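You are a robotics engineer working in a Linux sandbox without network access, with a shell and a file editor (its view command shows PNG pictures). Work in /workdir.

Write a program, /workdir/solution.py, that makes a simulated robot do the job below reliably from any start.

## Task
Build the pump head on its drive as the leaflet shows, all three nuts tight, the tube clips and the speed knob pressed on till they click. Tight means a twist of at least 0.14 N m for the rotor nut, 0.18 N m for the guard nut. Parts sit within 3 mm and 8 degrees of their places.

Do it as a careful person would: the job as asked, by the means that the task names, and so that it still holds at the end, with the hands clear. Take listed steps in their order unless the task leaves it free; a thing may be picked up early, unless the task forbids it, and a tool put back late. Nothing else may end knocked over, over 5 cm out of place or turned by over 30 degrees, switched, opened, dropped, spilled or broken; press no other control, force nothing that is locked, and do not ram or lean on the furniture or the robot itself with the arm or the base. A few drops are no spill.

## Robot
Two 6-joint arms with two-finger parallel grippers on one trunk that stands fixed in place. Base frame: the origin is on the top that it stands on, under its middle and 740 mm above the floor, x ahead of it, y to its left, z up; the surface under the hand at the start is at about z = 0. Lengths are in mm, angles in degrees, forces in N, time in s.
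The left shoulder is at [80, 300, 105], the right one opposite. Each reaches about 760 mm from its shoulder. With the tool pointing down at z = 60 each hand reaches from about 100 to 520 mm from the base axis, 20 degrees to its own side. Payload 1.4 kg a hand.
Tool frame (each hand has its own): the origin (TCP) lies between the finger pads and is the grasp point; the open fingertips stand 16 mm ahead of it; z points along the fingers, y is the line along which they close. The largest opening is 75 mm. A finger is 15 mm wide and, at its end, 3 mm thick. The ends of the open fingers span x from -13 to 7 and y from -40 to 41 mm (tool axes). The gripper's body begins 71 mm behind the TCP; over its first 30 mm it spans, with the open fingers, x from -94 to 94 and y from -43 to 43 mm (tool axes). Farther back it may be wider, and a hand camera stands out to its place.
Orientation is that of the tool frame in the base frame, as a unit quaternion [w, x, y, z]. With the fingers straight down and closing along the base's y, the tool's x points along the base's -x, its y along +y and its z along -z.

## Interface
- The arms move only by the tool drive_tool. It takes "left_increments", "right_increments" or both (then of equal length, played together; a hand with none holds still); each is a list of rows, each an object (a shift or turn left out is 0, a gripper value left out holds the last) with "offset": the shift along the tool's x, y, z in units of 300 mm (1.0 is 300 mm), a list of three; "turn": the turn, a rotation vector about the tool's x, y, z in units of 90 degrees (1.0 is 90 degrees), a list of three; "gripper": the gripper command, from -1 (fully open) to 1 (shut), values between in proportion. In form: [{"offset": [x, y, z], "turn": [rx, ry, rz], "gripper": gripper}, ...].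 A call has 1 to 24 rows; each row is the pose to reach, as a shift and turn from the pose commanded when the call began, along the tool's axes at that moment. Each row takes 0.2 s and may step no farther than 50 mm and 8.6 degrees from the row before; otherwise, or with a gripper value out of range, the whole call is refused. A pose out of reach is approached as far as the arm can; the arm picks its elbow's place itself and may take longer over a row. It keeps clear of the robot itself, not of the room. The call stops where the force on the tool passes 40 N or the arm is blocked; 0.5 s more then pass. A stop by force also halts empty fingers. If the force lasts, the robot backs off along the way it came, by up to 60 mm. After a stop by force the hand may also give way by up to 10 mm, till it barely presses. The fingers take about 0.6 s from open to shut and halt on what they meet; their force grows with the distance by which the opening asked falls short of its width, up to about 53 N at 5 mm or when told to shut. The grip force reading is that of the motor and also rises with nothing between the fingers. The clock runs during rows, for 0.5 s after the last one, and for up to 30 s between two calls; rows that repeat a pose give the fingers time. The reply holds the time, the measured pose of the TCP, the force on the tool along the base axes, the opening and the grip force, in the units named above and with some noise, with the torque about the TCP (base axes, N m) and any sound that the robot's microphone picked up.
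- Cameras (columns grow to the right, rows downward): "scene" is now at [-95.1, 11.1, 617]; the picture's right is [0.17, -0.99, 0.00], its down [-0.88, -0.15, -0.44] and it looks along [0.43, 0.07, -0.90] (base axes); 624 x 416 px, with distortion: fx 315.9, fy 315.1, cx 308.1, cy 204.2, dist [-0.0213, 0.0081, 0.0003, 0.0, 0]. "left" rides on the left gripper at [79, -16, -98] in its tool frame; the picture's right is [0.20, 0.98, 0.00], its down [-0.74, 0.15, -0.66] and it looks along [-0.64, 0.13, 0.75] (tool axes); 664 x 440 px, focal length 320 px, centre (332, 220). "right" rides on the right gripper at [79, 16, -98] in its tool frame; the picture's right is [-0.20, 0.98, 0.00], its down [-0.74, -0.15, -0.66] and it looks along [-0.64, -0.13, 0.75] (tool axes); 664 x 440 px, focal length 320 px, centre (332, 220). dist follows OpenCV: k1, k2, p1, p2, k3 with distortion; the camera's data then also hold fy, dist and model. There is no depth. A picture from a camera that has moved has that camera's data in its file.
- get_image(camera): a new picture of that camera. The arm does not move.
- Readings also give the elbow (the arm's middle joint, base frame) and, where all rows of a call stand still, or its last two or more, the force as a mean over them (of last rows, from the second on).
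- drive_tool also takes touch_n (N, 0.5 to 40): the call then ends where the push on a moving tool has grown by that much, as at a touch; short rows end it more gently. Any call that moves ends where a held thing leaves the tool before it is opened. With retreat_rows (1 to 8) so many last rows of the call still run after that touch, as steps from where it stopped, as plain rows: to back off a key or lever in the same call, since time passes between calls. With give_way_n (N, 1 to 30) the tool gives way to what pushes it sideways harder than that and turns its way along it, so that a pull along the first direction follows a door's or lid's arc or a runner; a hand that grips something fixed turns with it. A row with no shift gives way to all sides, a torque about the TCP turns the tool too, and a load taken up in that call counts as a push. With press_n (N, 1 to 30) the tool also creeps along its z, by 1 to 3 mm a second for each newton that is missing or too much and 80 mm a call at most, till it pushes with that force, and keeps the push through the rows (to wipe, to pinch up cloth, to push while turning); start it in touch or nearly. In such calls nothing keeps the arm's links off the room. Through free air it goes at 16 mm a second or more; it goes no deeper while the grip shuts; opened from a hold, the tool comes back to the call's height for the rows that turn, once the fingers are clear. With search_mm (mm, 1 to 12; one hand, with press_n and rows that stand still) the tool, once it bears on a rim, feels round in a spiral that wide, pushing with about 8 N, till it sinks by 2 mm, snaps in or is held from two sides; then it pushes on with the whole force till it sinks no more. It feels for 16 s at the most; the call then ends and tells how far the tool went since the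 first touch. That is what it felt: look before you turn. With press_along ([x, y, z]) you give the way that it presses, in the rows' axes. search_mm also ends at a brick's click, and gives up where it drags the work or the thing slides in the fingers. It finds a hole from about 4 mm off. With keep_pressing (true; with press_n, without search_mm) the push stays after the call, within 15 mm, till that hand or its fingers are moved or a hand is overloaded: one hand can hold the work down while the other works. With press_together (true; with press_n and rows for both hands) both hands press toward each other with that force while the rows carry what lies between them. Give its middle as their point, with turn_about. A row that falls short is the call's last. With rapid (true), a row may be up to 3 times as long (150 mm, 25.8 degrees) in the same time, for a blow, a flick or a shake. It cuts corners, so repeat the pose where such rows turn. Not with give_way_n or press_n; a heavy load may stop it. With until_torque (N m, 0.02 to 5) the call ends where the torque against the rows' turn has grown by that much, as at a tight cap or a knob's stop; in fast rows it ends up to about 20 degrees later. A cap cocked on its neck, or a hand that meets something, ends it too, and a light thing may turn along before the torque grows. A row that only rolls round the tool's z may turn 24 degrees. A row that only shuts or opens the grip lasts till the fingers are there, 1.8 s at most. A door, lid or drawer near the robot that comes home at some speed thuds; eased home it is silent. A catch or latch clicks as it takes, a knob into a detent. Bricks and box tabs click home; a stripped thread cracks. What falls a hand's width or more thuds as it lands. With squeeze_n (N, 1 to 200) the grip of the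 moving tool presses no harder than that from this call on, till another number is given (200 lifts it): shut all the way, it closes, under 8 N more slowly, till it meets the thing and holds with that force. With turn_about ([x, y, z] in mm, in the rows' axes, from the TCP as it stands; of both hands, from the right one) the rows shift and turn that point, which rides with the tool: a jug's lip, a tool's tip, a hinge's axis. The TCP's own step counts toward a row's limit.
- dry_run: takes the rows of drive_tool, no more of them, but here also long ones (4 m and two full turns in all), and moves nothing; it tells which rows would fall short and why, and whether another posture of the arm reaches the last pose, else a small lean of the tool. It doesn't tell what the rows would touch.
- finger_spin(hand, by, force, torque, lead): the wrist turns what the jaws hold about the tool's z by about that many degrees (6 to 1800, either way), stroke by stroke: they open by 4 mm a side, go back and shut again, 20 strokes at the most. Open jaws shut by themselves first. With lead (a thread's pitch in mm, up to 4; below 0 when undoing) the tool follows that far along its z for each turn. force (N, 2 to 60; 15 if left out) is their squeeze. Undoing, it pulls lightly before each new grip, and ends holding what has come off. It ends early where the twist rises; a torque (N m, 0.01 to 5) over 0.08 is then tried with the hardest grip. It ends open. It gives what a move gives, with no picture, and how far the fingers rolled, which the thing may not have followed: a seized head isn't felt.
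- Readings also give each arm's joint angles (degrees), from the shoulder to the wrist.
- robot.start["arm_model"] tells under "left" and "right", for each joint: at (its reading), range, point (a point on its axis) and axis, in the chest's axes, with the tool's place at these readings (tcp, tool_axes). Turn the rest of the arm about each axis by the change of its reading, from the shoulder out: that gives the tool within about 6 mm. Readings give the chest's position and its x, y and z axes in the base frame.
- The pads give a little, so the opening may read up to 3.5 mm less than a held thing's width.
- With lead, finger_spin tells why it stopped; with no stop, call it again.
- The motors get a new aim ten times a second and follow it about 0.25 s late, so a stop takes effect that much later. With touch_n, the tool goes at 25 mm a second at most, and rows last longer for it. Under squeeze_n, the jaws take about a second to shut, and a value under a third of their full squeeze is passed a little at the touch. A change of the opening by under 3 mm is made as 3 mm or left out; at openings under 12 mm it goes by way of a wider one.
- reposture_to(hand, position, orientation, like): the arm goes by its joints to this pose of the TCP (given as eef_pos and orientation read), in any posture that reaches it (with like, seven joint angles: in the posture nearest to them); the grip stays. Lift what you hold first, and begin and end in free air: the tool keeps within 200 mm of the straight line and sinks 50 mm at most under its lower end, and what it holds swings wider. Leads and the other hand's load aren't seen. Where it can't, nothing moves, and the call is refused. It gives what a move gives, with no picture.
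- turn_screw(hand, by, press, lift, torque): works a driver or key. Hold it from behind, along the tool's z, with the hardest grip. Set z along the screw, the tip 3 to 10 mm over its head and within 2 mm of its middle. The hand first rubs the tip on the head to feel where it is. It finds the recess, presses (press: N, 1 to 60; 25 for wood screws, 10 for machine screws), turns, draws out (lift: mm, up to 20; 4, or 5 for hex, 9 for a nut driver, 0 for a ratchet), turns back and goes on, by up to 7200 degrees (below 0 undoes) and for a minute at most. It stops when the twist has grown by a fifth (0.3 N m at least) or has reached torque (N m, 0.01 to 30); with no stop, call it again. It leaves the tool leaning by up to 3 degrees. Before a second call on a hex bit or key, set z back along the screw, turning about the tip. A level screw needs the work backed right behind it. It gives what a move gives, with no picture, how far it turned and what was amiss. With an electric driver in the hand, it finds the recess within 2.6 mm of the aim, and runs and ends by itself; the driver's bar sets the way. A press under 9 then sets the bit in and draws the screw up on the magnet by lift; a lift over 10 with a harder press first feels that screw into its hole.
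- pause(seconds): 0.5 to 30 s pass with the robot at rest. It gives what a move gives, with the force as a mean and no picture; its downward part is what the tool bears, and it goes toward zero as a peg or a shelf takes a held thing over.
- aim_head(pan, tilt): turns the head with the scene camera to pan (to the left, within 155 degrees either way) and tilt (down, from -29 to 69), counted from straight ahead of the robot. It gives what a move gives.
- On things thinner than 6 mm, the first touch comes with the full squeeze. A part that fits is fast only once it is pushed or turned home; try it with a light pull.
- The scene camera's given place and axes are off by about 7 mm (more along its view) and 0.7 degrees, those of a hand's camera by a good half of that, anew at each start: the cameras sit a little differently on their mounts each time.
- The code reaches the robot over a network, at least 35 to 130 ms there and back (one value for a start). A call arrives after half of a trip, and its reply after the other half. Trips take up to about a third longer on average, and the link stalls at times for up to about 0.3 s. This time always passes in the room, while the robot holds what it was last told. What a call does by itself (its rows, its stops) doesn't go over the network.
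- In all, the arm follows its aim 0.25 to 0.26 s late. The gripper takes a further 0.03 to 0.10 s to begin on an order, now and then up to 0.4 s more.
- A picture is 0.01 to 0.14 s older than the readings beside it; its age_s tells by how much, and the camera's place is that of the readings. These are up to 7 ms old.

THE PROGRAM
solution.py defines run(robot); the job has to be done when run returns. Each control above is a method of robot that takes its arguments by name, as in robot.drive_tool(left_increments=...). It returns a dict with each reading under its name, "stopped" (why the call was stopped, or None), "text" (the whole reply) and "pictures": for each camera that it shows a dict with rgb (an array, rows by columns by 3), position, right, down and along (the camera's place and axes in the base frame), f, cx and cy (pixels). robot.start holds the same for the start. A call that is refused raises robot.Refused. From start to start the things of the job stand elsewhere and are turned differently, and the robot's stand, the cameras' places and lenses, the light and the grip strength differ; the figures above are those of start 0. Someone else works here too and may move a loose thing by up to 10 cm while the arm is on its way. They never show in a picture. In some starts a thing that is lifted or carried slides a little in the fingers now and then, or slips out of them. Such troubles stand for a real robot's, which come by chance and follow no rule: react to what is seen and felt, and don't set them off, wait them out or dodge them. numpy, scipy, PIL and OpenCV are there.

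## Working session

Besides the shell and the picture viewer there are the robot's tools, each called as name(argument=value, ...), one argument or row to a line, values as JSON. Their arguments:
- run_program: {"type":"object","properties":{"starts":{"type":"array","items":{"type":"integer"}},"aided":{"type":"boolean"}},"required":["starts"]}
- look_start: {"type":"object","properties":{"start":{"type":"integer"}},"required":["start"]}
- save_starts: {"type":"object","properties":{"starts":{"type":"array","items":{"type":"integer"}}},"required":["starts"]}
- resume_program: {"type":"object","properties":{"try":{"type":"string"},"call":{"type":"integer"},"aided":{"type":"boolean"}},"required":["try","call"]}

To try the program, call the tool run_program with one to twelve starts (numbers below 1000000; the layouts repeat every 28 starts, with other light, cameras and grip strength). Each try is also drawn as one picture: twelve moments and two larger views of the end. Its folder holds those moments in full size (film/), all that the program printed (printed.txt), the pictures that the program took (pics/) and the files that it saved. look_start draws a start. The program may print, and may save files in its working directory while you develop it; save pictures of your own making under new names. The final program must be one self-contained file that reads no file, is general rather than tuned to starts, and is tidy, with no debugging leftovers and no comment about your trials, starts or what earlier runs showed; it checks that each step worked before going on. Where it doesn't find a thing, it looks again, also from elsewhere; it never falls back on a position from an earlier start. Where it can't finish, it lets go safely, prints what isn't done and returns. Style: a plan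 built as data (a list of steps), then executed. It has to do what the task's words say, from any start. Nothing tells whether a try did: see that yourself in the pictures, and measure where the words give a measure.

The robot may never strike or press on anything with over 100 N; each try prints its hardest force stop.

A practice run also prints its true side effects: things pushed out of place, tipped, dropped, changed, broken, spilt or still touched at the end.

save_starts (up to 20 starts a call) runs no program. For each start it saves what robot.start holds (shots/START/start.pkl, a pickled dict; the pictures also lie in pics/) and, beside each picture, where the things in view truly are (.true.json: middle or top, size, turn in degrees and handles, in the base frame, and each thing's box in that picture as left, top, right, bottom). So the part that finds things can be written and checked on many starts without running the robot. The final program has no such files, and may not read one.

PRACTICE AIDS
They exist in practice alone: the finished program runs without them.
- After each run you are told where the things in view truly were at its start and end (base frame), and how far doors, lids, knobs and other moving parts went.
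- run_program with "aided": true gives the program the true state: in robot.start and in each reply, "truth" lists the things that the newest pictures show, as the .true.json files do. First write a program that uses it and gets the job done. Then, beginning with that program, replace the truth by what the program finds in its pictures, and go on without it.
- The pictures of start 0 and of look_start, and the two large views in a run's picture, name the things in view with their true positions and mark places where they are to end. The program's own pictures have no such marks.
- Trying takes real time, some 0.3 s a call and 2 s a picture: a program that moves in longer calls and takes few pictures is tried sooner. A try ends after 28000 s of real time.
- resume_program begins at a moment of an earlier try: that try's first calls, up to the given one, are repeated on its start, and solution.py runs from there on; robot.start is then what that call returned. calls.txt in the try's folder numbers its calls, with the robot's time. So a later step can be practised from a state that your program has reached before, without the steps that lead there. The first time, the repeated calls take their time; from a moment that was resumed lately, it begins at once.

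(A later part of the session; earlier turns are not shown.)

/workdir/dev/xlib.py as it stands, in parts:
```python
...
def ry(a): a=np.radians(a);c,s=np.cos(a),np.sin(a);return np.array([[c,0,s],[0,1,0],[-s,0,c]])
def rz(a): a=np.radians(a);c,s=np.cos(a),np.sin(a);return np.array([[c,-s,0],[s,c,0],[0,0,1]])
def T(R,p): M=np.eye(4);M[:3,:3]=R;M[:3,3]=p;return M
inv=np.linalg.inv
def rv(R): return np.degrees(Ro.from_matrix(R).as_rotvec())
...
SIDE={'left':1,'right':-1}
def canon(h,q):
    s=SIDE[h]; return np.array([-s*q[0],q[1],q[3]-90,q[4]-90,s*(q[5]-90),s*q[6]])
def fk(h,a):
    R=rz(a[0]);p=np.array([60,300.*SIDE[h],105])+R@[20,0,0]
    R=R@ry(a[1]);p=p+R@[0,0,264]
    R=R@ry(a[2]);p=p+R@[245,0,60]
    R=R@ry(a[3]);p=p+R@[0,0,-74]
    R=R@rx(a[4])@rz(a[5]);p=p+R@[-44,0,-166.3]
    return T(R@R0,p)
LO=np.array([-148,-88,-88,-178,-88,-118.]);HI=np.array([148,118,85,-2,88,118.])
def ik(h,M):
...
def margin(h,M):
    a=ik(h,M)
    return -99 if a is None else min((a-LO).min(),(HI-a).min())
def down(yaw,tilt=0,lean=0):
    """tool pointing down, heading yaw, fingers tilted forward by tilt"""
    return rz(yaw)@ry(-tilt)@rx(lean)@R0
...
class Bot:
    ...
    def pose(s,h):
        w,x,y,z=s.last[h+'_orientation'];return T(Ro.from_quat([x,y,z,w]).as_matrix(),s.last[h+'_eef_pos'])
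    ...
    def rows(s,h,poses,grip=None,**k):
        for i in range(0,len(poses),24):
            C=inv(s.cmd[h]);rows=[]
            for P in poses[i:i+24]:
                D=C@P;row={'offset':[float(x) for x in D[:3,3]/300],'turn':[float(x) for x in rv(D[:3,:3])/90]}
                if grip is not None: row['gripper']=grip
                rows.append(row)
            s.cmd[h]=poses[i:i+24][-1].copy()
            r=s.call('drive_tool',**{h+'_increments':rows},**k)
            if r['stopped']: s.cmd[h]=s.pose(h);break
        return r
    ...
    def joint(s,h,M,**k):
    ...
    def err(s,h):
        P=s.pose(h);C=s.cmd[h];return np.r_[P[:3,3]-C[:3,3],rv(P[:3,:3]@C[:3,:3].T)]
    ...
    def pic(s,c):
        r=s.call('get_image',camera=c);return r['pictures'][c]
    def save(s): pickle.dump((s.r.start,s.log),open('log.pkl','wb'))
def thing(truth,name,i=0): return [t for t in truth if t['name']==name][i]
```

```bash
cd /workdir; ls runs/005_start1/pics; cat > dev/mont.py <<'E'
import sys,cv2,numpy as np
def mont(ims,out,cols=2,scale=1,rot=False):
    ims=[cv2.imread(i) if isinstance(i,str) else i for i in ims]
    if rot: ims=[i[::-1,::-1] for i in ims]
    if scale!=1: ims=[cv2.resize(i,None,fx=scale,fy=scale,interpolation=cv2.INTER_CUBIC if scale>1 else cv2.INTER_AREA) for i in ims]
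    H=max(i.shape[0] for i in ims);W=max(i.shape[1] for i in ims)
    rows=(len(ims)+cols-1)//cols;o=np.zeros((rows*H,cols*W,3),np.uint8)
    for k,i in enumerate(ims): o[k//cols*H:k//cols*H+i.shape[0],k%cols*W:k%cols*W+i.shape[1]]=i
    cv2.imwrite(out,o)
if __name__=='__main__':
    mont(sys.argv[4:],'/workdir/dev/v.png',int(sys.argv[1]),float(sys.argv[2]),int(sys.argv[3]))
E
python3 dev/mont.py 2 1.4 1 $(ls runs/005_start1/pics/*left.png | tail -2)
```

```text
000_left.json
000_left.png
000_right.json
000_right.png
000_scene.json
000_scene.png
003_left.json
003_left.png
007_left.json
007_left.png
```

View /workdir/dev/v.png

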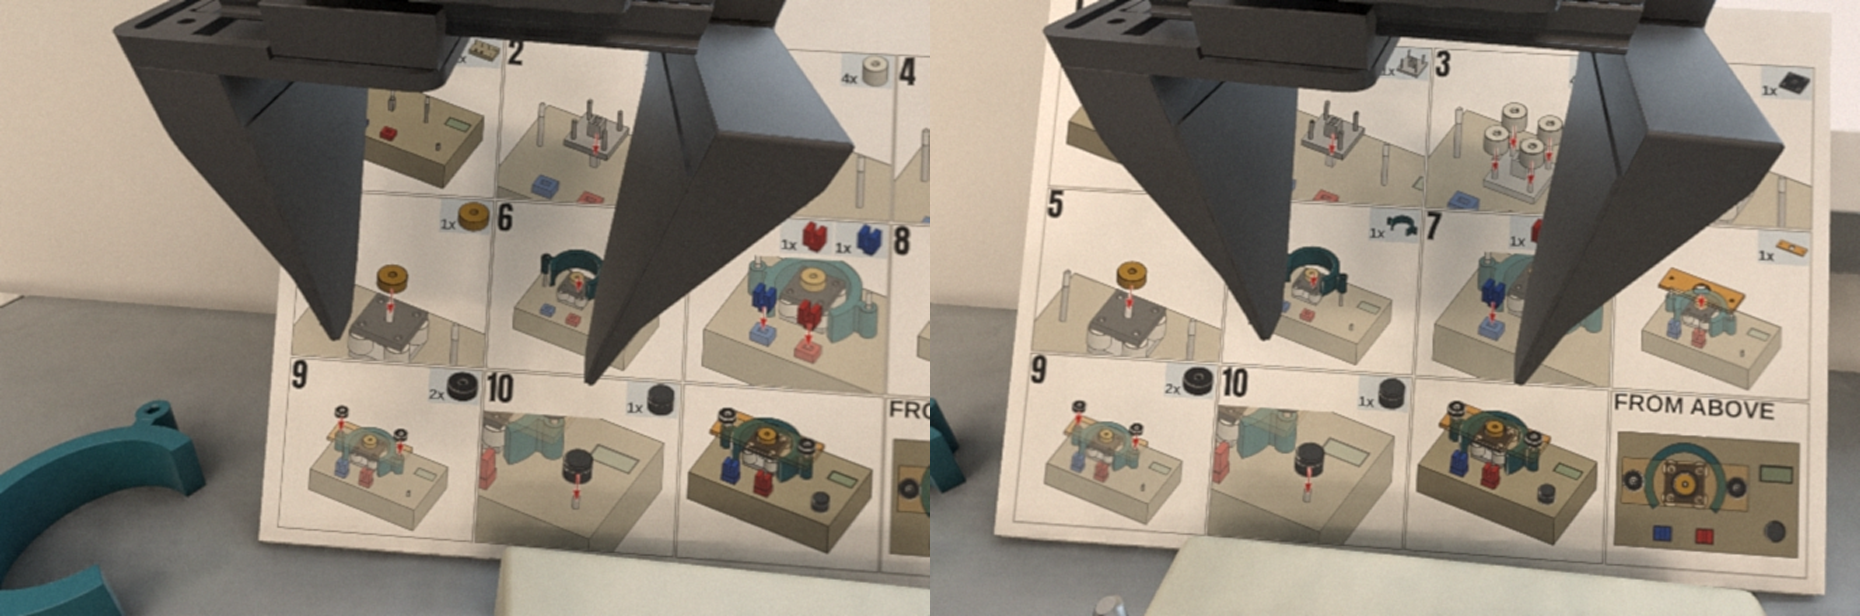

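```bash
cd /workdir; cat > solution.py <<'E'
import sys; sys.path.insert(0,'/workdir/dev')
from xlib import *
import json
def run(robot):
    b=Bot(robot); t0=time.time()
    tr=robot.start['truth']; idx=[]
    def shot(h,name,pt,zmin,yaw,tilt,back=0,label=''):
        """target seen at a ray 'back' degrees above the image centre, TCP at zmin"""
        k=SIDE[h]; base=np.degrees(np.arctan2(pt[1]-300*k,pt[0]-60))
        for tl in range(tilt,tilt+50,3):
            R=down(base+yaw,tl); C=R@b.cam[h][:3,:3]; ray=C@[0,-np.sin(np.radians(back)),np.cos(np.radians(back))]
            cz=zmin+(R@b.cam[h][:3,3])[2]; dist=(pt[2]-cz)/ray[2]
            M=T(R,np.array(pt)-ray*dist-R@b.cam[h][:3,3])
            if margin(h,M)>3 and M[0,3]<(470 if h=='left' else 520): break
        else: print('no view',name); return
        b.joint(h,M); b.pic(h); idx.append((len(b.log),h,name,round(dist),tl)); print(idx[-1],b.err(h))
    def up(h,z=170):
        P=b.cmd[h]
        for tl in range(0,60,3):
            M=T(P[:3,:3]@ry(-tl),[P[0,3],P[1,3],z])
            if margin(h,M)>2: break
            M=T(P[:3,:3]@ry(tl),[P[0,3],P[1,3],z])
            if margin(h,M)>2: break
        b.joint(h,M)
    try:
        d=thing(tr,'pump drive'); D=T(rz(d['yaw']+90),[d['centre'][0],d['centre'][1],0])
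        h='left'
        for nm in ('tube track','pump rotor','rotor plate','rotor guard'):
            c=thing(tr,nm)['centre']
            z=c[2]*2+35
            for yaw,tilt,back,dz in ((0,0,28,0),(-40,10,15,0),(40,20,18,0)):
                shot(h,nm,c,z+dz,yaw,tilt,back)
        up(h)
        for loc,z in (([25,35,80],145),([-40,35,60],145),([0,0,60],230)):
            pt=(D@[*loc,1])[:3]
            for yaw,tilt,back in ((0,10,25),(45,15,18)):
                shot(h,'drive',pt,z,yaw,tilt,back)
        b.joint(h,T(down(0,25),[380,330,200]))
        h='right'
        for nm in ('roller','rotor nut','guard nut','blue tube clip','red tube clip','speed knob'):
            c=thing(tr,nm,2 if nm=='roller' else 0)['centre']
            up(h,130)
            for yaw,tilt,back in ((0,0,28),(-40,10,15),(40,25,18)):
                shot(h,nm,c,c[2]*2+30,yaw,tilt,back)
        up(h)
        for loc,z in (([-35,-80,60],110),([0,0,60],230)):
            pt=(D@[*loc,1])[:3]
            for yaw,tilt,back in ((0,10,25),(-45,15,18)):
                shot(h,'drive',pt,z,yaw,tilt,back)
    finally:
        b.save(); json.dump(idx,open('idx.json','w')); print('t1',time.time()-t0,b.last['time'])
E
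```

```text
(no output)
```

run_program(
  starts=[22],
  aided=true,
)

```text
start 22: the program ran to its end; ended at 92 s after 83 calls; force stops 0; side effects: none; picture: runs/006_start22/film.png
truly, at the start (base frame, mm): pump drive middle [376.0, 74.0, 57.0], turned -74.0 degrees; pump rotor middle [235.0, 279.0, 17.0], turned 25.0 degrees; rotor plate middle [228.0, 358.0, 4.0], turned -173.0 degrees; tube track middle [505.0, 395.0, 19.0], turned -152.0 degrees; rotor guard middle [204.0, 127.0, 14.0], turned -77.0 degrees; roller middle [152.0, 8.0, 9.0], turned 53.0 degrees; roller middle [235.0, -160.0, 9.0], turned -133.0 degrees; roller middle [277.0, -158.0, 9.0], turned -156.0 degrees; roller middle [424.0, -191.0, 23.0], turned 38.0 degrees; rotor nut middle [230.0, -57.0, 8.0], turned 14.0 degrees; guard nut middle [229.0, -230.0, 8.0], turned -116.0 degrees; guard nut middle [518.0, -204.0, 8.0], turned 24.0 degrees; blue tube clip middle [326.0, -295.0, 8.0], turned -97.0 degrees; red tube clip middle [160.0, -216.0, 8.0], turned 26.0 degrees; speed knob middle [216.0, -108.0, 10.0], turned 102.0 degrees; collection tube middle [385.0, -365.0, 42.0], turned -90.0 degrees
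truly, at the end (base frame, mm): pump drive middle [376.0, 74.0, 57.0], turned -74.0 degrees; pump rotor middle [235.0, 279.0, 17.0], turned 25.0 degrees; rotor plate middle [228.0, 358.0, 4.0], turned -173.0 degrees; tube track middle [505.0, 395.0, 19.0], turned -152.0 degrees; rotor guard middle [204.0, 127.0, 14.0], turned -77.0 degrees; roller middle [152.0, 8.0, 9.0], turned 53.0 degrees; roller middle [235.0, -160.0, 9.0], turned -133.0 degrees; roller middle [277.0, -158.0, 9.0], turned -156.0 degrees; roller middle [347.0, -213.0, 23.0], turned 48.0 degrees; rotor nut middle [230.0, -57.0, 8.0], turned 14.0 degrees; guard nut middle [229.0, -230.0, 8.0], turned -116.0 degrees; guard nut middle [518.0, -204.0, 8.0], turned 24.0 degrees; blue tube clip middle [326.0, -295.0, 8.0], turned -97.0 degrees; red tube clip middle [160.0, -216.0, 8.0], turned 26.0 degrees; speed knob middle [216.0, -108.0, 10.0], turned 102.0 degrees; guard rest middle [204.0, 127.0, 5.0], turned -77.0 degrees
9.22 -30.56  -4.2    1.18  10.8  -54.53]
(16, 'left', 'rotor plate', 142, 20) [ 61.53 -32.08  -4.8    1.41  10.8  -54.97]
(18, 'left', 'rotor guard', 151, 0) [-158.69   68.65    9.3     1.07   10.42  -54.14]
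(20, 'left', 'rotor guard', 163, 10) [-122.25   69.72   16.1     6.96   10.04  -38.7 ]
(22, 'left', 'rotor guard', 155, 20) [-123.68   76.     17.7    12.45   18.15  -98.61]
(25, 'left', 'drive', 164, 10) [-375.43  -13.66  -11.6     9.68   13.08  -88.85]
(27, 'left', 'drive', 176, 15) [-339.62    6.96   -5.2     9.63   13.17  -89.4 ]
(29, 'left', 'drive', 186, 10) [-319.53   68.98    5.      9.63   12.54  -88.54]
(31, 'left', 'drive', 202, 15) [-285.09   87.67    9.9    10.74   17.46 -111.29]
(33, 'left', 'drive', 289, 19) [-306.87   74.74  -75.     19.     12.51  -68.72]
no view drive
(37, 'right', 'roller', 141, 0) [ 0.36 -1.18 -0.4   0.04  0.25 -0.32]
(39, 'right', 'roller', 150, 10) [-0.69  1.56 -0.4   0.23  0.34  0.49]
(41, 'right', 'roller', 140, 25) [ 0.22 -0.89 -0.4  -0.2   0.2  -0.49]
(44, 'right', 'rotor nut', 140, 0) [-0.06 -1.02 -0.2   0.36  0.06  0.1 ]
(46, 'right', 'rotor nut', 149, 10) [ 0.01  1.44 -1.4  -0.39  0.57  0.4 ]
(48, 'right', 'rotor nut', 139, 25) [-0.33 -0.1  -0.5  -0.4   0.28  0.02]
(51, 'right', 'guard nut', 140, 0) [ 1.43  1.23  2.2   0.43 -0.38  0.46]
(53, 'right', 'guard nut', 149, 10) [ 0.65  1.2  -0.    0.14  0.23  0.42]
(55, 'right', 'guard nut', 139, 25) [ -9.42 -11.48  -0.3   -5.16  12.83 -43.88]
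(58, 'right', 'blue tube clip', 140, 0) [-102.13  -64.27   13.9     0.13   11.49  -40.29]
(60, 'right', 'blue tube clip', 149, 10) [-72.34 -43.27  -0.5    0.02   9.34 -42.48]
(62, 'right', 'blue tube clip', 139, 25) [-85.93 -61.34  -5.6   -4.76  12.63 -43.96]
(65, 'right', 'red tube clip', 140, 0) [ 22.95   6.84   3.3   -4.05  11.8  -43.67]
(67, 'right', 'red tube clip', 149, 10) [ 15.63  38.25  10.9   -4.26  12.45 -43.15]
(69, 'right', 'red tube clip', 139, 25) [ 22.91  33.82  10.    -4.79  12.59 -43.9 ]
(72, 'right', 'speed knob', 142, 0) [ 81.65 -66.19 -15.9   -4.7   12.62 -43.44]
(74, 'right', 'speed knob', 151, 10) [ 74.31 -31.86 -15.4   -4.14  12.55 -43.12]
(76, 'right', 'speed knob', 142, 25) [ 57.98 -44.89 -13.3   -8.96  16.66 -45.43]
(79, 'right', 'drive', 148, 10) [  64.46 -163.27   -3.8     1.28   10.39  -27.67]
(81, 'right', 'drive', 157, 15) [  59.77 -151.13   -3.4     1.35   10.69  -27.95]
(83, 'right', 'drive', 298, 25) [ 102.61 -152.52  -36.9    -0.5    14.71  -43.47]
no view drive
t1 148.2791464328766 91.4
```

```bash
cd /workdir; head -12 runs/006_start22/printed.txt; python3 - <<'E'
import sys; sys.path.insert(0,'/workdir/dev')
from xlib import *
st,log=pickle.load(open('/workdir/runs/006_start22/log.pkl','rb'))
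std={'stopped','text','time','truth','pictures','taken','head pan, tilt','chest position','chest axes'}|{h+'_'+k for h in SIDE for k in ('eef_pos','orientation','force','wrist_torque','opening','finger_force','joint angles','elbow')}
for i,(n,k,r,c,t) in enumerate(log):
    if n!='drive_tool': continue
    ex={a:r[a] for a in r if a not in std and 'allow a turn' not in a}
    h=list(k)[0].split('_')[0]
    if ex or i<12 or 50<i<56: print(i+1,len(k[h+'_increments']),round(t,1),r['time'],ex,canon(h,r[h+'_joint angles']),ik(h,c[h]))
print(np.mean([t for n,k,r,c,t in log if n=='get_image']))
E
```

```text
no view tube track
(2, 'left', 'tube track', 184, 37) [-0.82  0.19 -1.3   0.03  0.72 -0.05]
(4, 'left', 'tube track', 201, 53) [ 0.31  0.69 -1.7   0.13  0.45 -0.36]
(6, 'left', 'pump rotor', 154, 0) [ 1.56  0.26 -1.    0.21 -0.36 -0.04]
(8, 'left', 'pump rotor', 166, 10) [-0.21  1.43  0.4   0.49  0.18  0.52]
(10, 'left', 'pump rotor', 159, 20) [ -7.44   0.66   0.9    0.91  10.74 -54.66]
(12, 'left', 'rotor plate', 141, 0) [ 54.42 -69.44 -10.     1.46  10.03 -54.07]
(14, 'left', 'rotor plate', 150, 10) [ 49.22 -30.56  -4.2    1.18  10.8  -54.53]
(16, 'left', 'rotor plate', 142, 20) [ 61.53 -32.08  -4.8    1.41  10.8  -54.97]
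(18, 'left', 'rotor guard', 151, 0) [-158.69   68.65    9.3     1.07   10.42  -54.14]
(20, 'left', 'rotor guard', 163, 10) [-122.25   69.72   16.1     6.96   10.04  -38.7 ]
(22, 'left', 'rotor guard', 155, 20) [-123.68   76.     17.7    12.45   18.15  -98.61]
1 7 2.3 2.0 {} [ 22.3  18.5   8.2 -51.7 -27.2 -43.9] [ 22.32  18.09   8.73 -52.54 -27.57 -43.86]
3 12 3.2 5.2 {} [ -7.   10.2  26.1 -70.4  43.1  44.7] [ -7.16   9.9   26.15 -70.23  43.32  45.29]
5 11 2.3 8.2 {} [ -5.    0.2  27.5 -27.9   0.2  -1.9] [ -4.9    0.09  27.36 -27.45   0.    -1.94]
7 6 1.6 10.2 {} [ -9.1 -20.4  42.9 -30.2  -5.6 -36.9] [ -9.12 -20.47  43.04 -30.51  -6.1  -37.3 ]
9 10 2.2 11.7 {'left hand out of reach, approached as far as the arm can': "row 4 (row 4: the arm would meet the robot's body; short by 1.0 mm and 7.0 degrees)"} [ -9.1 -22.9  44.4 -31.5  -0.3 -12.8] [ -9.4  -28.93  48.21 -34.29  13.38  40.79]
11 4 1.3 13.3 {} [ -5.   17.9  17.7 -27.1   5.  -29.9] [ 21.08   2.73  30.82 -33.55   0.    -2.04]
19 6 1.5 23.3 {'left hand out of reach, approached as far as the arm can': "row 4 (row 4: the arm would meet the robot's body; short by 3.0 mm and 3.0 degrees)"} [-76.4 -26.3  45.1 -13.8 -12.4 -52.2] [-52.29  -8.2   35.4  -35.11  -6.13 -37.51]
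21 10 1.3 24.7 {'left hand out of reach, approached as far as the arm can': "row 3 (row 3: the arm would meet the robot's body; short by 1.0 mm and 3.0 degrees)"} [-75.6 -28.9  46.1 -14.7  -8.3 -33. ] [-51.64 -16.04  41.93 -41.16  13.07  39.65]
23 3 1.3 26.1 {'left hand out of reach, approached as far as the arm can': 'row 3 (row 3: joint 4 at its end (1 is at the shoulder); short by 33.0 mm and 0.0 degrees)'} [-78.6 -22.4  26.7  -2.5  -8.3 -29.9] [-51.64 -15.99  17.41 -16.69  13.07  39.65]
24 6 1.4 27.6 {'left hand out of reach, approached as far as the arm can': "row 4 (row 4: the arm would meet the robot's body; short by 40.0 mm and 4.0 degrees)"} [-94.7  -1.1  14.6  -8.4  -7.5 -23.6] [-28.37  31.85 -31.85  -9.99  -0.16  -0.92]
30 6 1.6 33.4 {'left hand out of reach, approached as far as the arm can': 'row 4 (row 4: joint 4 at its end (1 is at the shoulder); short by 7.0 mm and 8.0 degrees)'} [-101.9  -20.7   25.    -2.5   -4.8   -2. ] [-39.89   8.13   0.29 -18.64  11.03  46.69]
32 6 0.8 34.5 {'left hand out of reach, approached as far as the arm can': 'row 1 (row 1: joint 4 at its end (1 is at the shoulder); short by 14.0 mm and 6.0 degrees)'} [-102.   -20.6   25.    -2.4   -4.9   -2.5] [-35.6   10.01 -21.24  -7.77   0.01   0.02]
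52 6 1.5 57.7 {} [ 17.8 -15.8  45.3 -37.5  -5.4 -34.4] [ 17.64 -16.28  45.63 -37.55  -5.74 -34.73]
54 11 2.1 59.7 {'right hand out of reach, approached as far as the arm can': "row 6 (row 6: the arm would meet the robot's body; short by 1.0 mm and 8.0 degrees)"} [ 17.3 -20.2  48.5 -40.6   4.3  -0.3] [ 17.02 -26.32  52.9  -44.69  17.54  42.67]
56 2 1.2 60.9 {} [ 15.8 -18.3  28.9 -22.9   4.7   1.3] [ 17.02 -27.4   34.27 -24.97  17.54  42.67]
78 7 1.5 87.3 {'right hand out of reach, approached as far as the arm can': 'row 5 (row 5: joint 4 at its end (1 is at the shoulder); short by 11.0 mm and 2.0 degrees)'} [ 16.8  46.4 -46.3  -1.9   6.1  -1.8] [ 42.4   45.12 -45.82  -9.3    0.17   0.94]
82 7 1.8 91.4 {'right hand out of reach, approached as far as the arm can': 'row 6 (row 6: joint 4 at its end (1 is at the shoulder); short by 20.0 mm and 7.0 degrees)'} [ 20.7  30.9 -41.6  -2.6   2.7 -16.3] [ 49.9   23.39 -37.8  -10.59  -0.04  -0.09]
1.5275350454691294
```

```bash
cd /workdir; cat > dev/crop.py <<'E'
import sys,cv2,numpy as np,pickle
sys.path.insert(0,'/workdir/dev')
from mont import mont
import json
run=sys.argv[1]; st,log=pickle.load(open(run+'/log.pkl','rb')); idx=json.load(open(run+'/idx.json'))
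out=[]
for n,h,name,*_ in idx:
    if n not in map(int,sys.argv[2:]): continue
    r=log[n-1][2]; im=r['pictures'][h]['rgb'][::-1,::-1,::-1]
    best=None
    for t in r['truth']:
        if t['name']==name and 'box' in t:
            x0,y0,x1,y1=t['box']; d=abs((x0+x1)/2-332)+abs((y0+y1)/2-90)
            if best is None or d<best[0]: best=(d,663-(x0+x1)/2,439-(y0+y1)/2,max(x1-x0,y1-y0)*1.25+10)
    if best is None: continue
    s=int(best[3]); c=cv2.getRectSubPix(np.ascontiguousarray(im),(s,s),best[1:3])
    c=cv2.resize(c,(400,400),interpolation=cv2.INTER_CUBIC); cv2.putText(c,str(n),(3,20),0,.7,(0,0,255),2); out.append(c)
mont(out,'/workdir/dev/v.png',4)
E
python3 dev/crop.py runs/006_start22 2 4 6 8 10 37 39 41 44 46 48 51 53 55 58 60 62 65 67 69 72 74 76
```

```text
Traceback (most recent call last):
  File "/workdir/dev/crop.py", line 18, in <module>
    mont(out,'/workdir/dev/v.png',4)
    ~~~~^^^^^^^^^^^^^^^^^^^^^^^^^^^^
  File "/workdir/dev/mont.py", line 6, in mont
    H=max(i.shape[0] for i in ims);W=max(i.shape[1] for i in ims)
ValueError: max() iterable argument is empty
```

View /workdir/dev/v.png

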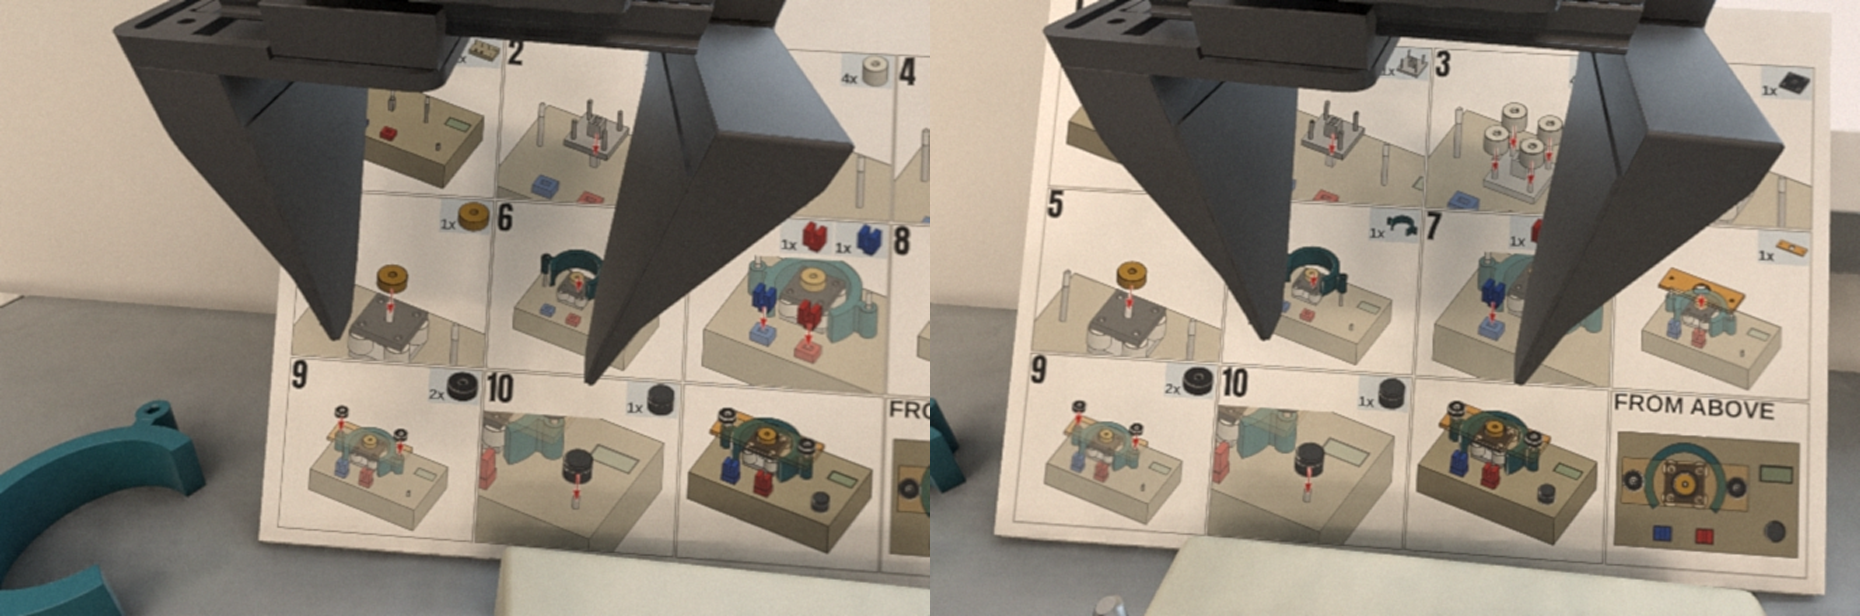

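```bash
cd /workdir; python3 - <<'E'
import pickle
st,log=pickle.load(open('/workdir/runs/006_start22/log.pkl','rb'))
r=log[5][2]; print(r['truth'][:3], r['text'], {k:v for k,v in r['pictures']['left'].items() if k!='rgb'})
E
ls runs/006_start22/pics | head -12; python3 dev/mont.py 3 1 1 $(for n in 002_left 004_left 006_left 008_left 044_right 048_right 079_right 081_right 083_right; do echo runs/006_start22/pics/$n.png; done)
```

```text
[{'name': 'pump drive', 'centre': [376.0, 74.0, 57.0], 'size': [225.0, 140.0, 113.0], 'yaw': -74.0, 'tilt': 0, 'foot_top_z': [0.0, 113.0]}, {'name': 'pump rotor', 'centre': [235.0, 279.0, 17.0], 'size': [50.0, 50.0, 34.0], 'yaw': 25.0, 'tilt': 0, 'foot_top_z': [0.0, 34.0]}, {'name': 'rotor plate', 'centre': [228.0, 358.0, 4.0], 'size': [50.0, 50.0, 8.0], 'yaw': -173.0, 'tilt': 0, 'foot_top_z': [0.0, 8.0]}] taken {'position': array([203.8, 275.8, 163. ]), 'right': array([-0.086 ,  0.9963,  0.0021]), 'down': array([0.747 , 0.0629, 0.6619]), 'along': array([ 0.6592,  0.0585, -0.7497]), 'f': 319.7, 'cx': 332.0, 'cy': 220.0, 'age_s': 0.032}
000_left.json
000_left.png
000_right.json
000_right.png
000_scene.json
000_scene.png
002_left.json
002_left.png
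005_left.json
005_left.png
007_left.json
007_left.png[ WARN:0@0.018] global loadsave.cpp:275 findDecoder imread_('runs/006_start22/pics/004_left.png'): can't open/read file: check file path/integrity
[ WARN:0@0.018] global loadsave.cpp:275 findDecoder imread_('runs/006_start22/pics/006_left.png'): can't open/read file: check file path/integrity
[ WARN:0@0.018] global loadsave.cpp:275 findDecoder imread_('runs/006_start22/pics/008_left.png'): can't open/read file: check file path/integrity
[ WARN:0@0.026] global loadsave.cpp:275 findDecoder imread_('runs/006_start22/pics/048_right.png'): can't open/read file: check file path/integrity
[ WARN:0@0.034] global loadsave.cpp:275 findDecoder imread_('runs/006_start22/pics/081_right.png'): can't open/read file: check file path/integrity
[ WARN:0@0.034] global loadsave.cpp:275 findDecoder imread_('runs/006_start22/pics/083_right.png'): can't open/read file: check file path/integrity
Traceback (most recent call last):
  File "/workdir/dev/mont.py", line 11, in <module>
    mont(sys.argv[4:],'/workdir/dev/v.png',int(sys.argv[1]),float(sys.argv[2]),int(sys.argv[3]))
    ~~~~^^^^^^^^^^^^^^^^^^^^^^^^^^^^^^^^^^^^^^^^^^^^^^^^^^^^^^^^^^^^^^^^^^^^^^^^^^^^^^^^^^^^^^^^
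  File "/workdir/dev/mont.py", line 4, in mont
    if rot: ims=[i[::-1,::-1] for i in ims]
                 ~^^^^^^^^^^^
TypeError: 'NoneType' object is not subscriptable
```

View /workdir/dev/v.png

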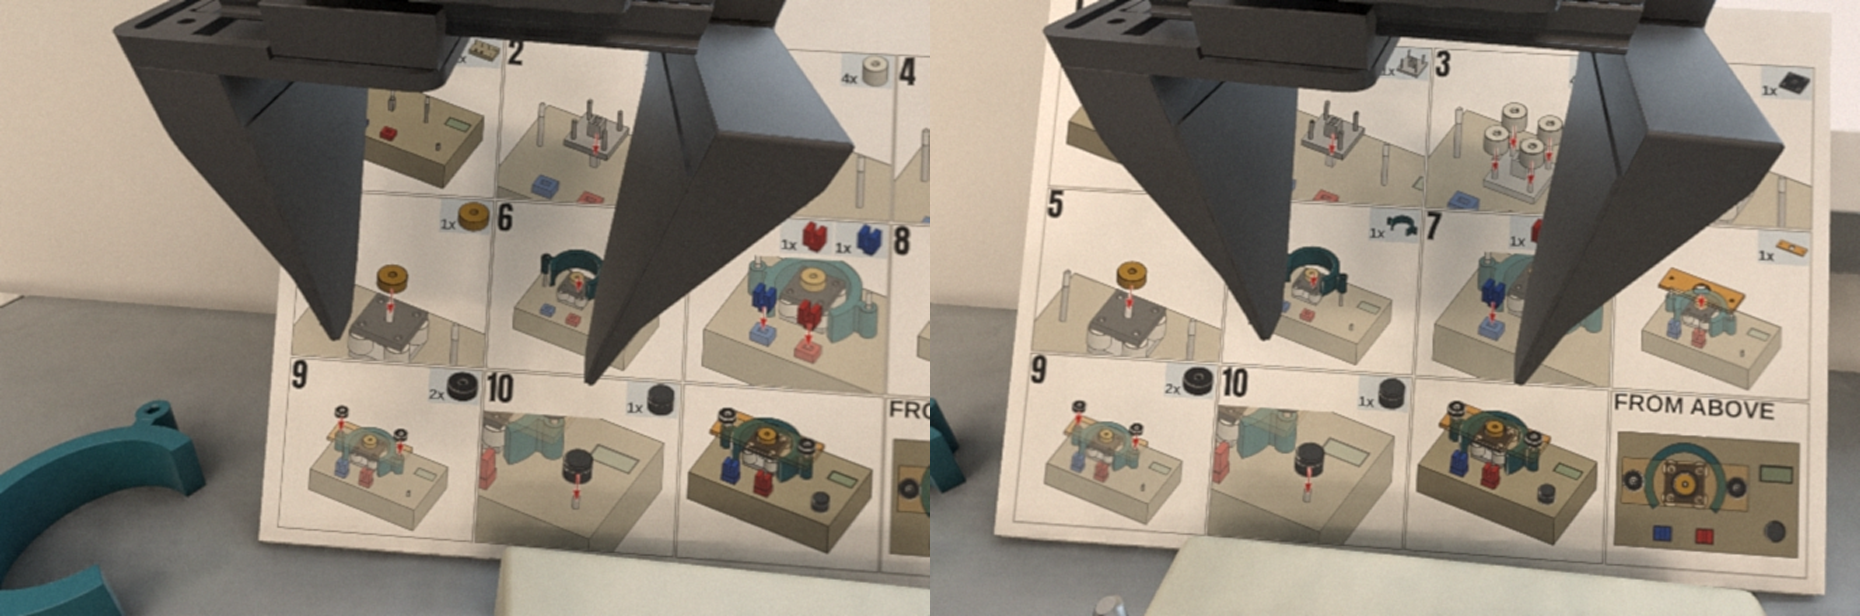

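```bash
cd /workdir; cat > dev/show.py <<'E'
import sys,cv2,numpy as np,pickle,os
sys.path.insert(0,'/workdir/dev')
from mont import mont
# show.py run cols scale crop(x0,y0,x1,y1 or -) n...
run=sys.argv[1]; st,log=pickle.load(open(run+'/log.pkl','rb'))
out=[]
if os.path.exists('/workdir/dev/v.png'): os.remove('/workdir/dev/v.png')
for n in sys.argv[5:]:
    r=log[int(n)-1][2]; h=list(r['pictures'])[0]; im=r['pictures'][h]['rgb'][:,:,::-1]
    if h!='scene': im=im[::-1,::-1]
    if sys.argv[4]!='-': x0,y0,x1,y1=map(int,sys.argv[4].split(',')); im=im[y0:y1,x0:x1]
    s=float(sys.argv[3]); im=cv2.resize(im,None,fx=s,fy=s,interpolation=cv2.INTER_CUBIC if s>1 else cv2.INTER_AREA); cv2.putText(im,n,(3,20),0,.7,(0,0,255),2); out.append(im)
mont(out,'/workdir/dev/v.png',int(sys.argv[2]))
E
python3 dev/show.py runs/006_start22 5 1.6 210,220,450,440 2 4 6 8 10 37 39 41 44 46 48 51 53 55 79
```

```text
(no output)
```

View /workdir/dev/v.png

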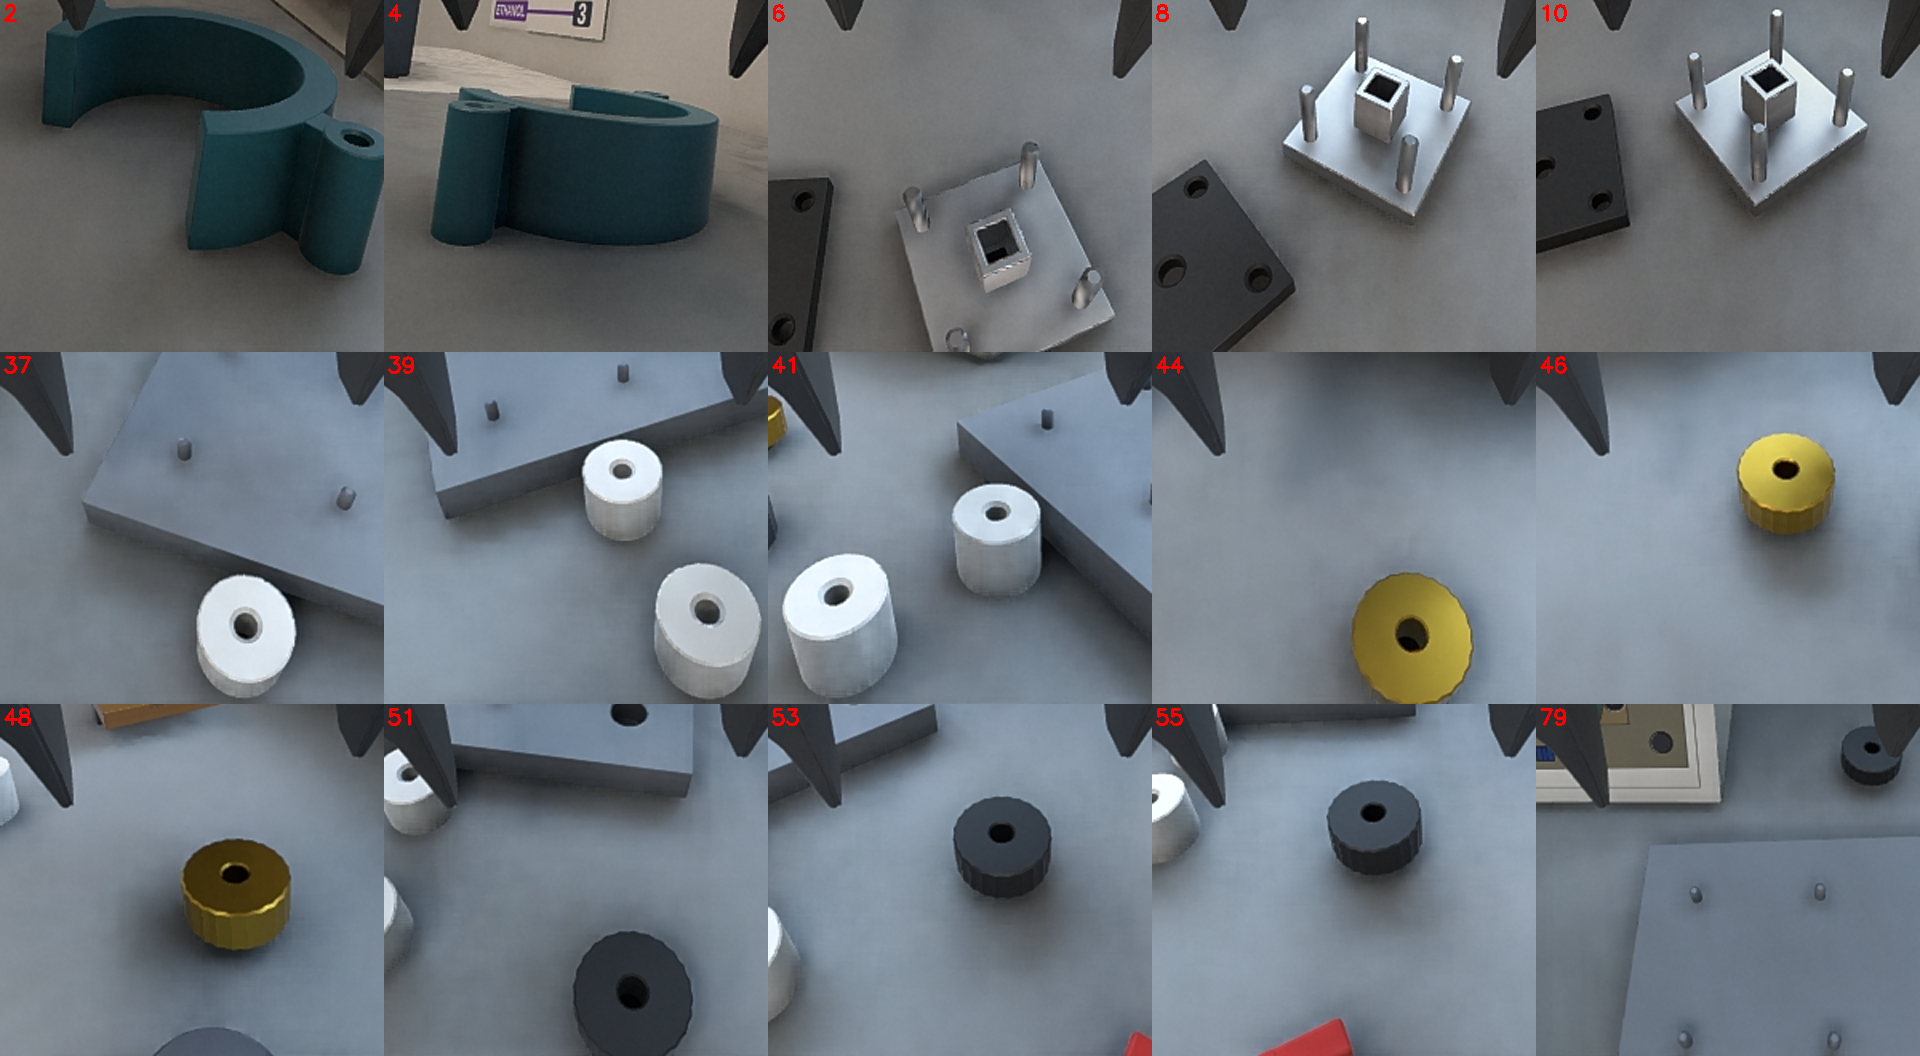

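```bash
cd /workdir; python3 - <<'E'
import re
s=open('dev/xlib.py').read()
s=s.replace("if r['stopped']: s.cmd[h]=s.pose(h);break","if r['stopped'] or 'out of reach' in r['text']: print('SHORT',[v for k_,v in r.items() if 'out of reach' in k_]);s.cmd[h]=s.pose(h);break")
s=s.replace("    return -99 if a is None else min((a-LO).min(),(HI-a).min())","""    if a is None: return -99
    c=(M@[79,0,-98,1])[:3]-[60,300*SIDE[h],105]
    return min((a-LO).min(),(HI-a).min(),(np.linalg.norm(c)-165)/3)""")
open('dev/xlib.py','w').write(s)
s=open('solution.py').read()
a=s.index("        h='left'\n"); z=s.index("    finally:")
s=s[:a]+'''        h='left'
        for nm in ('rotor plate','tube track','rotor guard'):
            c=thing(tr,nm)['centre']
            z=c[2]*2+40
            up(h,130)
            for yaw,tilt,back,dz in ((0,0,22,0),(-40,10,15,0),(40,20,15,0)):
                shot(h,nm,c,z+dz,yaw,tilt,back)
        up(h)
        for loc,z in (([25,35,80],145),([-40,35,60],145),([0,0,60],220)):
            pt=(D@[*loc,1])[:3]
            for yaw,tilt,back in ((0,5,22),(45,15,15),(45,35,10)):
                shot(h,'drive',pt,z,yaw,tilt,back)
        b.joint(h,T(down(0,25),[380,330,200]))
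        h='right'
        for nm in ('blue tube clip','red tube clip','speed knob'):
            c=thing(tr,nm,2 if nm=='roller' else 0)['centre']
            up(h,130)
            for yaw,tilt,back in ((0,0,22),(-50,10,15),(50,25,12),(0,30,10)):
                shot(h,nm,c,c[2]*2+32,yaw,tilt,back)
        up(h)
        for loc,z in (([-35,-80,60],105),([0,0,60],200)):
            pt=(D@[*loc,1])[:3]
            for yaw,tilt,back in ((0,10,22),(-45,15,15)):
                shot(h,'drive',pt,z,yaw,tilt,back)
        up(h)
        # self-collision boundary
        b.joint(h,T(down(0,10),[380,-300,120]))
        rng=np.random.default_rng(int(d['centre'][0]))
        out=[]
        for h in ('left','right'):
          if h=='right': b.joint('left',T(down(60,10),[260,600,120]))
          else: b.joint('right',T(down(-60,10),[260,-600,120]))
          k=SIDE[h]
          if h=='right': b.joint(h,T(down(0,10),[380,-300,120]))
          n=0
          while n<150:
            az=rng.uniform(-110,30)*k; r=rng.uniform(30,170) if n%3 else rng.uniform(170,350)
            if not n%3: az=rng.uniform(-115,-75)*k
            p=[60+r*np.cos(np.radians(az)),300*k+r*np.sin(np.radians(az)),rng.uniform(0,130)]
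            M=T(down(az+rng.uniform(-110,110),rng.uniform(-35,35),rng.uniform(-10,10)),p)
            a1=ik(h,M); a0=ik(h,b.cmd[h])
            if a1 is None or (a1<LO+2).any() or (a1>HI-2).any(): continue
            n+=1
            A=[a0+(a1-a0)*t for t in np.r_[np.linspace(.1,.5,5),np.linspace(.55,1,19)]]
            C=inv(b.cmd[h]); rows=[]
            for a in A:
                Dl=C@fk(h,a); rows.append({'offset':[float(x) for x in Dl[:3,3]/300],'turn':[float(x) for x in rv(Dl[:3,:3])/90]})
            try: rr=robot.dry_run(**{h+'_increments':rows})
            except robot.Refused as e: print(e); continue
            out.append((h,A,rr['text']))
        pickle.dump(out,open('dry.pkl','wb'))
'''+s[z:]
s=s.replace("print(idx[-1],b.err(h))","")
open('solution.py','w').write(s)
E
```

```text
(no output)
```

run_program(
  starts=[4,3],
  aided=true,
)

```text
start 4: the program ran to its end; ended at 115 s after 368 calls; force stops 3, the hardest at 54 N; side effects: none; picture: runs/007_start4/film.png
truly, at the start (base frame, mm): pump drive middle [379.0, 76.0, 57.0], turned -87.0 degrees; pump rotor middle [344.0, 299.0, 17.0], turned 100.0 degrees; rotor plate middle [245.0, 269.0, 4.0], turned 103.0 degrees; tube track middle [398.0, 439.0, 19.0], turned 115.0 degrees; rotor guard middle [237.0, 87.0, 14.0], turned -92.0 degrees; roller middle [170.0, 7.0, 9.0], turned 165.0 degrees; roller middle [444.0, -76.0, 9.0], turned 132.0 degrees; roller middle [279.0, -72.0, 9.0], turned 12.0 degrees; roller middle [330.0, -139.0, 23.0], turned -42.0 degrees; rotor nut middle [504.0, -221.0, 8.0], turned 48.0 degrees; guard nut middle [217.0, -54.0, 8.0], turned 108.0 degrees; guard nut middle [351.0, -74.0, 8.0], turned 59.0 degrees; blue tube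 clip middle [169.0, -240.0, 8.0], turned -147.0 degrees; red tube clip middle [482.0, -289.0, 8.0], turned -63.0 degrees; speed knob middle [292.0, -309.0, 10.0], turned -108.0 degrees; collection tube middle [385.0, -365.0, 42.0], turned -90.0 degrees
truly, at the end (base frame, mm): pump drive middle [268.0, 82.0, 57.0], turned -29.0 degrees; pump rotor middle [372.0, 294.0, 23.0], turned 105.0 degrees; rotor plate middle [245.0, 269.0, 4.0], turned 103.0 degrees; tube track middle [397.0, 441.0, 19.0], turned 116.0 degrees; rotor guard middle [133.0, 37.0, 14.0], turned -33.0 degrees; roller middle [140.0, -14.0, 9.0], turned 166.0 degrees; roller middle [444.0, -76.0, 9.0], turned 132.0 degrees; roller middle [272.0, -79.0, 9.0], turned 4.0 degrees; roller middle [346.0, -191.0, 23.0], turned -39.0 degrees; rotor nut middle [508.0, -223.0, 8.0], turned 58.0 degrees; guard nut middle [217.0, -54.0, 8.0], turned 108.0 degrees; guard nut middle [391.0, -99.0, 8.0], turned 105.0 degrees; blue tube clip middle [169.0, -240.0, 8.0], turned -147.0 degrees; red tube clip middle [483.0, -299.0, 8.0], turned -85.0 degrees; speed knob middle [292.0, -309.0, 10.0], turned -108.0 degrees; collection tube middle [365.0, -337.0, 42.0], turned -101.0 degrees
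no view rotor plate
no view rotor plate
STOP drive_tool stopped in row 10 (left hand): the force on the tool passed its limit at 40 N (the readings are from after the stop); the commanded pose is now the measured one
SHORT []
STOP drive_tool stopped in row 14 (left hand): the force on the tool passed its limit at 40 N (the readings are from after the stop); the commanded pose is now the measured one
SHORT []
no view drive
no view drive
no view blue tube clip
no view blue tube clip
STOP drive_tool stopped in row 4 (right hand): the force on the tool passed its limit at 54 N (the readings are from after the stop); the commanded pose is now the measured one
SHORT []
no view drive
t1 283.24907779693604 98.8

start 3: the program ran to its end; ended at 107 s after 362 calls; force stops 2, the hardest at 40 N; side effects: spe lid was pushed out of place; picture: runs/007_start3/film.png
truly, at the start (base frame, mm): pump drive middle [360.0, 110.0, 57.0], turned -89.0 degrees; pump rotor middle [426.0, 285.0, 17.0], turned 19.0 degrees; rotor plate middle [383.0, 515.0, 4.0], turned -82.0 degrees; tube track middle [231.0, 332.0, 19.0], turned -76.0 degrees; rotor guard middle [229.0, 145.0, 14.0], turned -88.0 degrees; roller middle [159.0, 86.0, 9.0], turned -120.0 degrees; roller middle [427.0, -284.0, 9.0], turned -154.0 degrees; roller middle [227.0, -184.0, 9.0], turned -118.0 degrees; roller middle [253.0, -59.0, 9.0], turned -86.0 degrees; rotor nut middle [470.0, -193.0, 22.0], turned -125.0 degrees; guard nut middle [545.0, -194.0, 8.0], turned 79.0 degrees; guard nut middle [375.0, -49.0, 8.0], turned 140.0 degrees; blue tube clip middle [161.0, -144.0, 8.0], turned 150.0 degrees; red tube clip middle [478.0, -255.0, 8.0], turned -70.0 degrees; speed knob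 middle [493.0, -45.0, 13.0], turned -4.0 degrees; collection tube middle [385.0, -365.0, 42.0], turned -90.0 degrees
truly, at the end (base frame, mm): pump drive middle [312.0, 72.0, 57.0], turned -66.0 degrees; pump rotor middle [426.0, 285.0, 17.0], turned 19.0 degrees; rotor plate middle [383.0, 515.0, 4.0], turned -82.0 degrees; tube track middle [231.0, 332.0, 19.0], turned -76.0 degrees; rotor guard middle [175.0, 137.0, 14.0], turned -84.0 degrees; roller middle [141.0, 85.0, 9.0], turned -107.0 degrees; roller middle [427.0, -284.0, 9.0], turned -154.0 degrees; roller middle [227.0, -184.0, 9.0], turned -118.0 degrees; roller middle [253.0, -59.0, 9.0], turned -86.0 degrees; rotor nut middle [471.0, -200.0, 22.0], turned -125.0 degrees; guard nut middle [562.0, -239.0, 8.0], turned 110.0 degrees; guard nut middle [377.0, -65.0, 8.0], turned 171.0 degrees; blue tube clip middle [161.0, -144.0, 8.0], turned 150.0 degrees; red tube clip middle [478.0, -255.0, 8.0], turned -70.0 degrees; speed knob middle [493.0, -45.0, 13.0], turned -4.0 degrees; collection tube middle [385.0, -365.0, 42.0], turned -90.0 degrees
no view tube track
no view tube track
no view tube track
STOP drive_tool stopped in row 15 (left hand): the force on the tool passed its limit at 40 N (the readings are from after the stop); the commanded pose is now the measured one
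SHORT []
no view rotor guard
no view rotor guard
no view drive
no view drive
no view blue tube clip
no view blue tube clip
STOP drive_tool stopped in row 16 (right hand): the force on the tool passed its limit at 40 N (the readings are from after the stop); the commanded pose is now the measured one
SHORT []
no view drive
t1 256.47244119644165 90.3
```

```bash
cd /workdir; cat runs/007_start4/idx.json; echo; cat runs/007_start3/idx.json;  python3 dev/show.py runs/007_start4 3 0.95 - $(python3 -c "
import json;print(*[i[0] for i in json.load(open('runs/007_start4/idx.json')) if i[2] in ('drive','rotor guard')])")
```

```text
[[3, "left", "rotor plate", -122, 68], [6, "left", "tube track", 166, 0], [8, "left", "tube track", 175, 10], [10, "left", "tube track", 178, 20], [13, "left", "rotor guard", 161, 0], [15, "left", "rotor guard", 169, 10], [17, "left", "rotor guard", 171, 20], [20, "left", "drive", 169, 8], [22, "left", "drive", 184, 15], [24, "left", "drive", 242, 35], [26, "left", "drive", 192, 5], [28, "left", "drive", 210, 15], [30, "left", "drive", 291, 35], [32, "left", "drive", 284, 17], [36, "right", "blue tube clip", -276, 64], [38, "right", "blue tube clip", -234, 63], [41, "right", "red tube clip", 144, 3], [43, "right", "red tube clip", 151, 10], [45, "right", "red tube clip", 161, 25], [47, "right", "red tube clip", 174, 30], [50, "right", "speed knob", 148, 0], [52, "right", "speed knob", 154, 10], [54, "right", "speed knob", 165, 25], [56, "right", "speed knob", -86, 66], [59, "right", "drive", 146, 10], [61, "right", "drive", 157, 15], [63, "right", "drive", 266, 22]]
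[[3, "left", "rotor plate", 150, 0], [5, "left", "rotor plate", 156, 10], [7, "left", "rotor plate", 156, 20], [11, "left", "rotor guard", 161, 0], [14, "left", "drive", 170, 5], [16, "left", "drive", 184, 15], [18, "left", "drive", 242, 35], [20, "left", "drive", 192, 5], [22, "left", "drive", 210, 15], [24, "left", "drive", 291, 35], [26, "left", "drive", 281, 14], [30, "right", "blue tube clip", -276, 64], [32, "right", "blue tube clip", -234, 63], [35, "right", "red tube clip", 144, 3], [37, "right", "red tube clip", 151, 10], [39, "right", "red tube clip", 161, 25], [41, "right", "red tube clip", 174, 30], [44, "right", "speed knob", 142, 18], [46, "right", "speed knob", 157, 13], [48, "right", "speed knob", 170, 25], [50, "right", "speed knob", 184, 30], [53, "right", "drive", 146, 10], [55, "right", "drive", 157, 15], [57, "right", "drive", 266, 22]]
```

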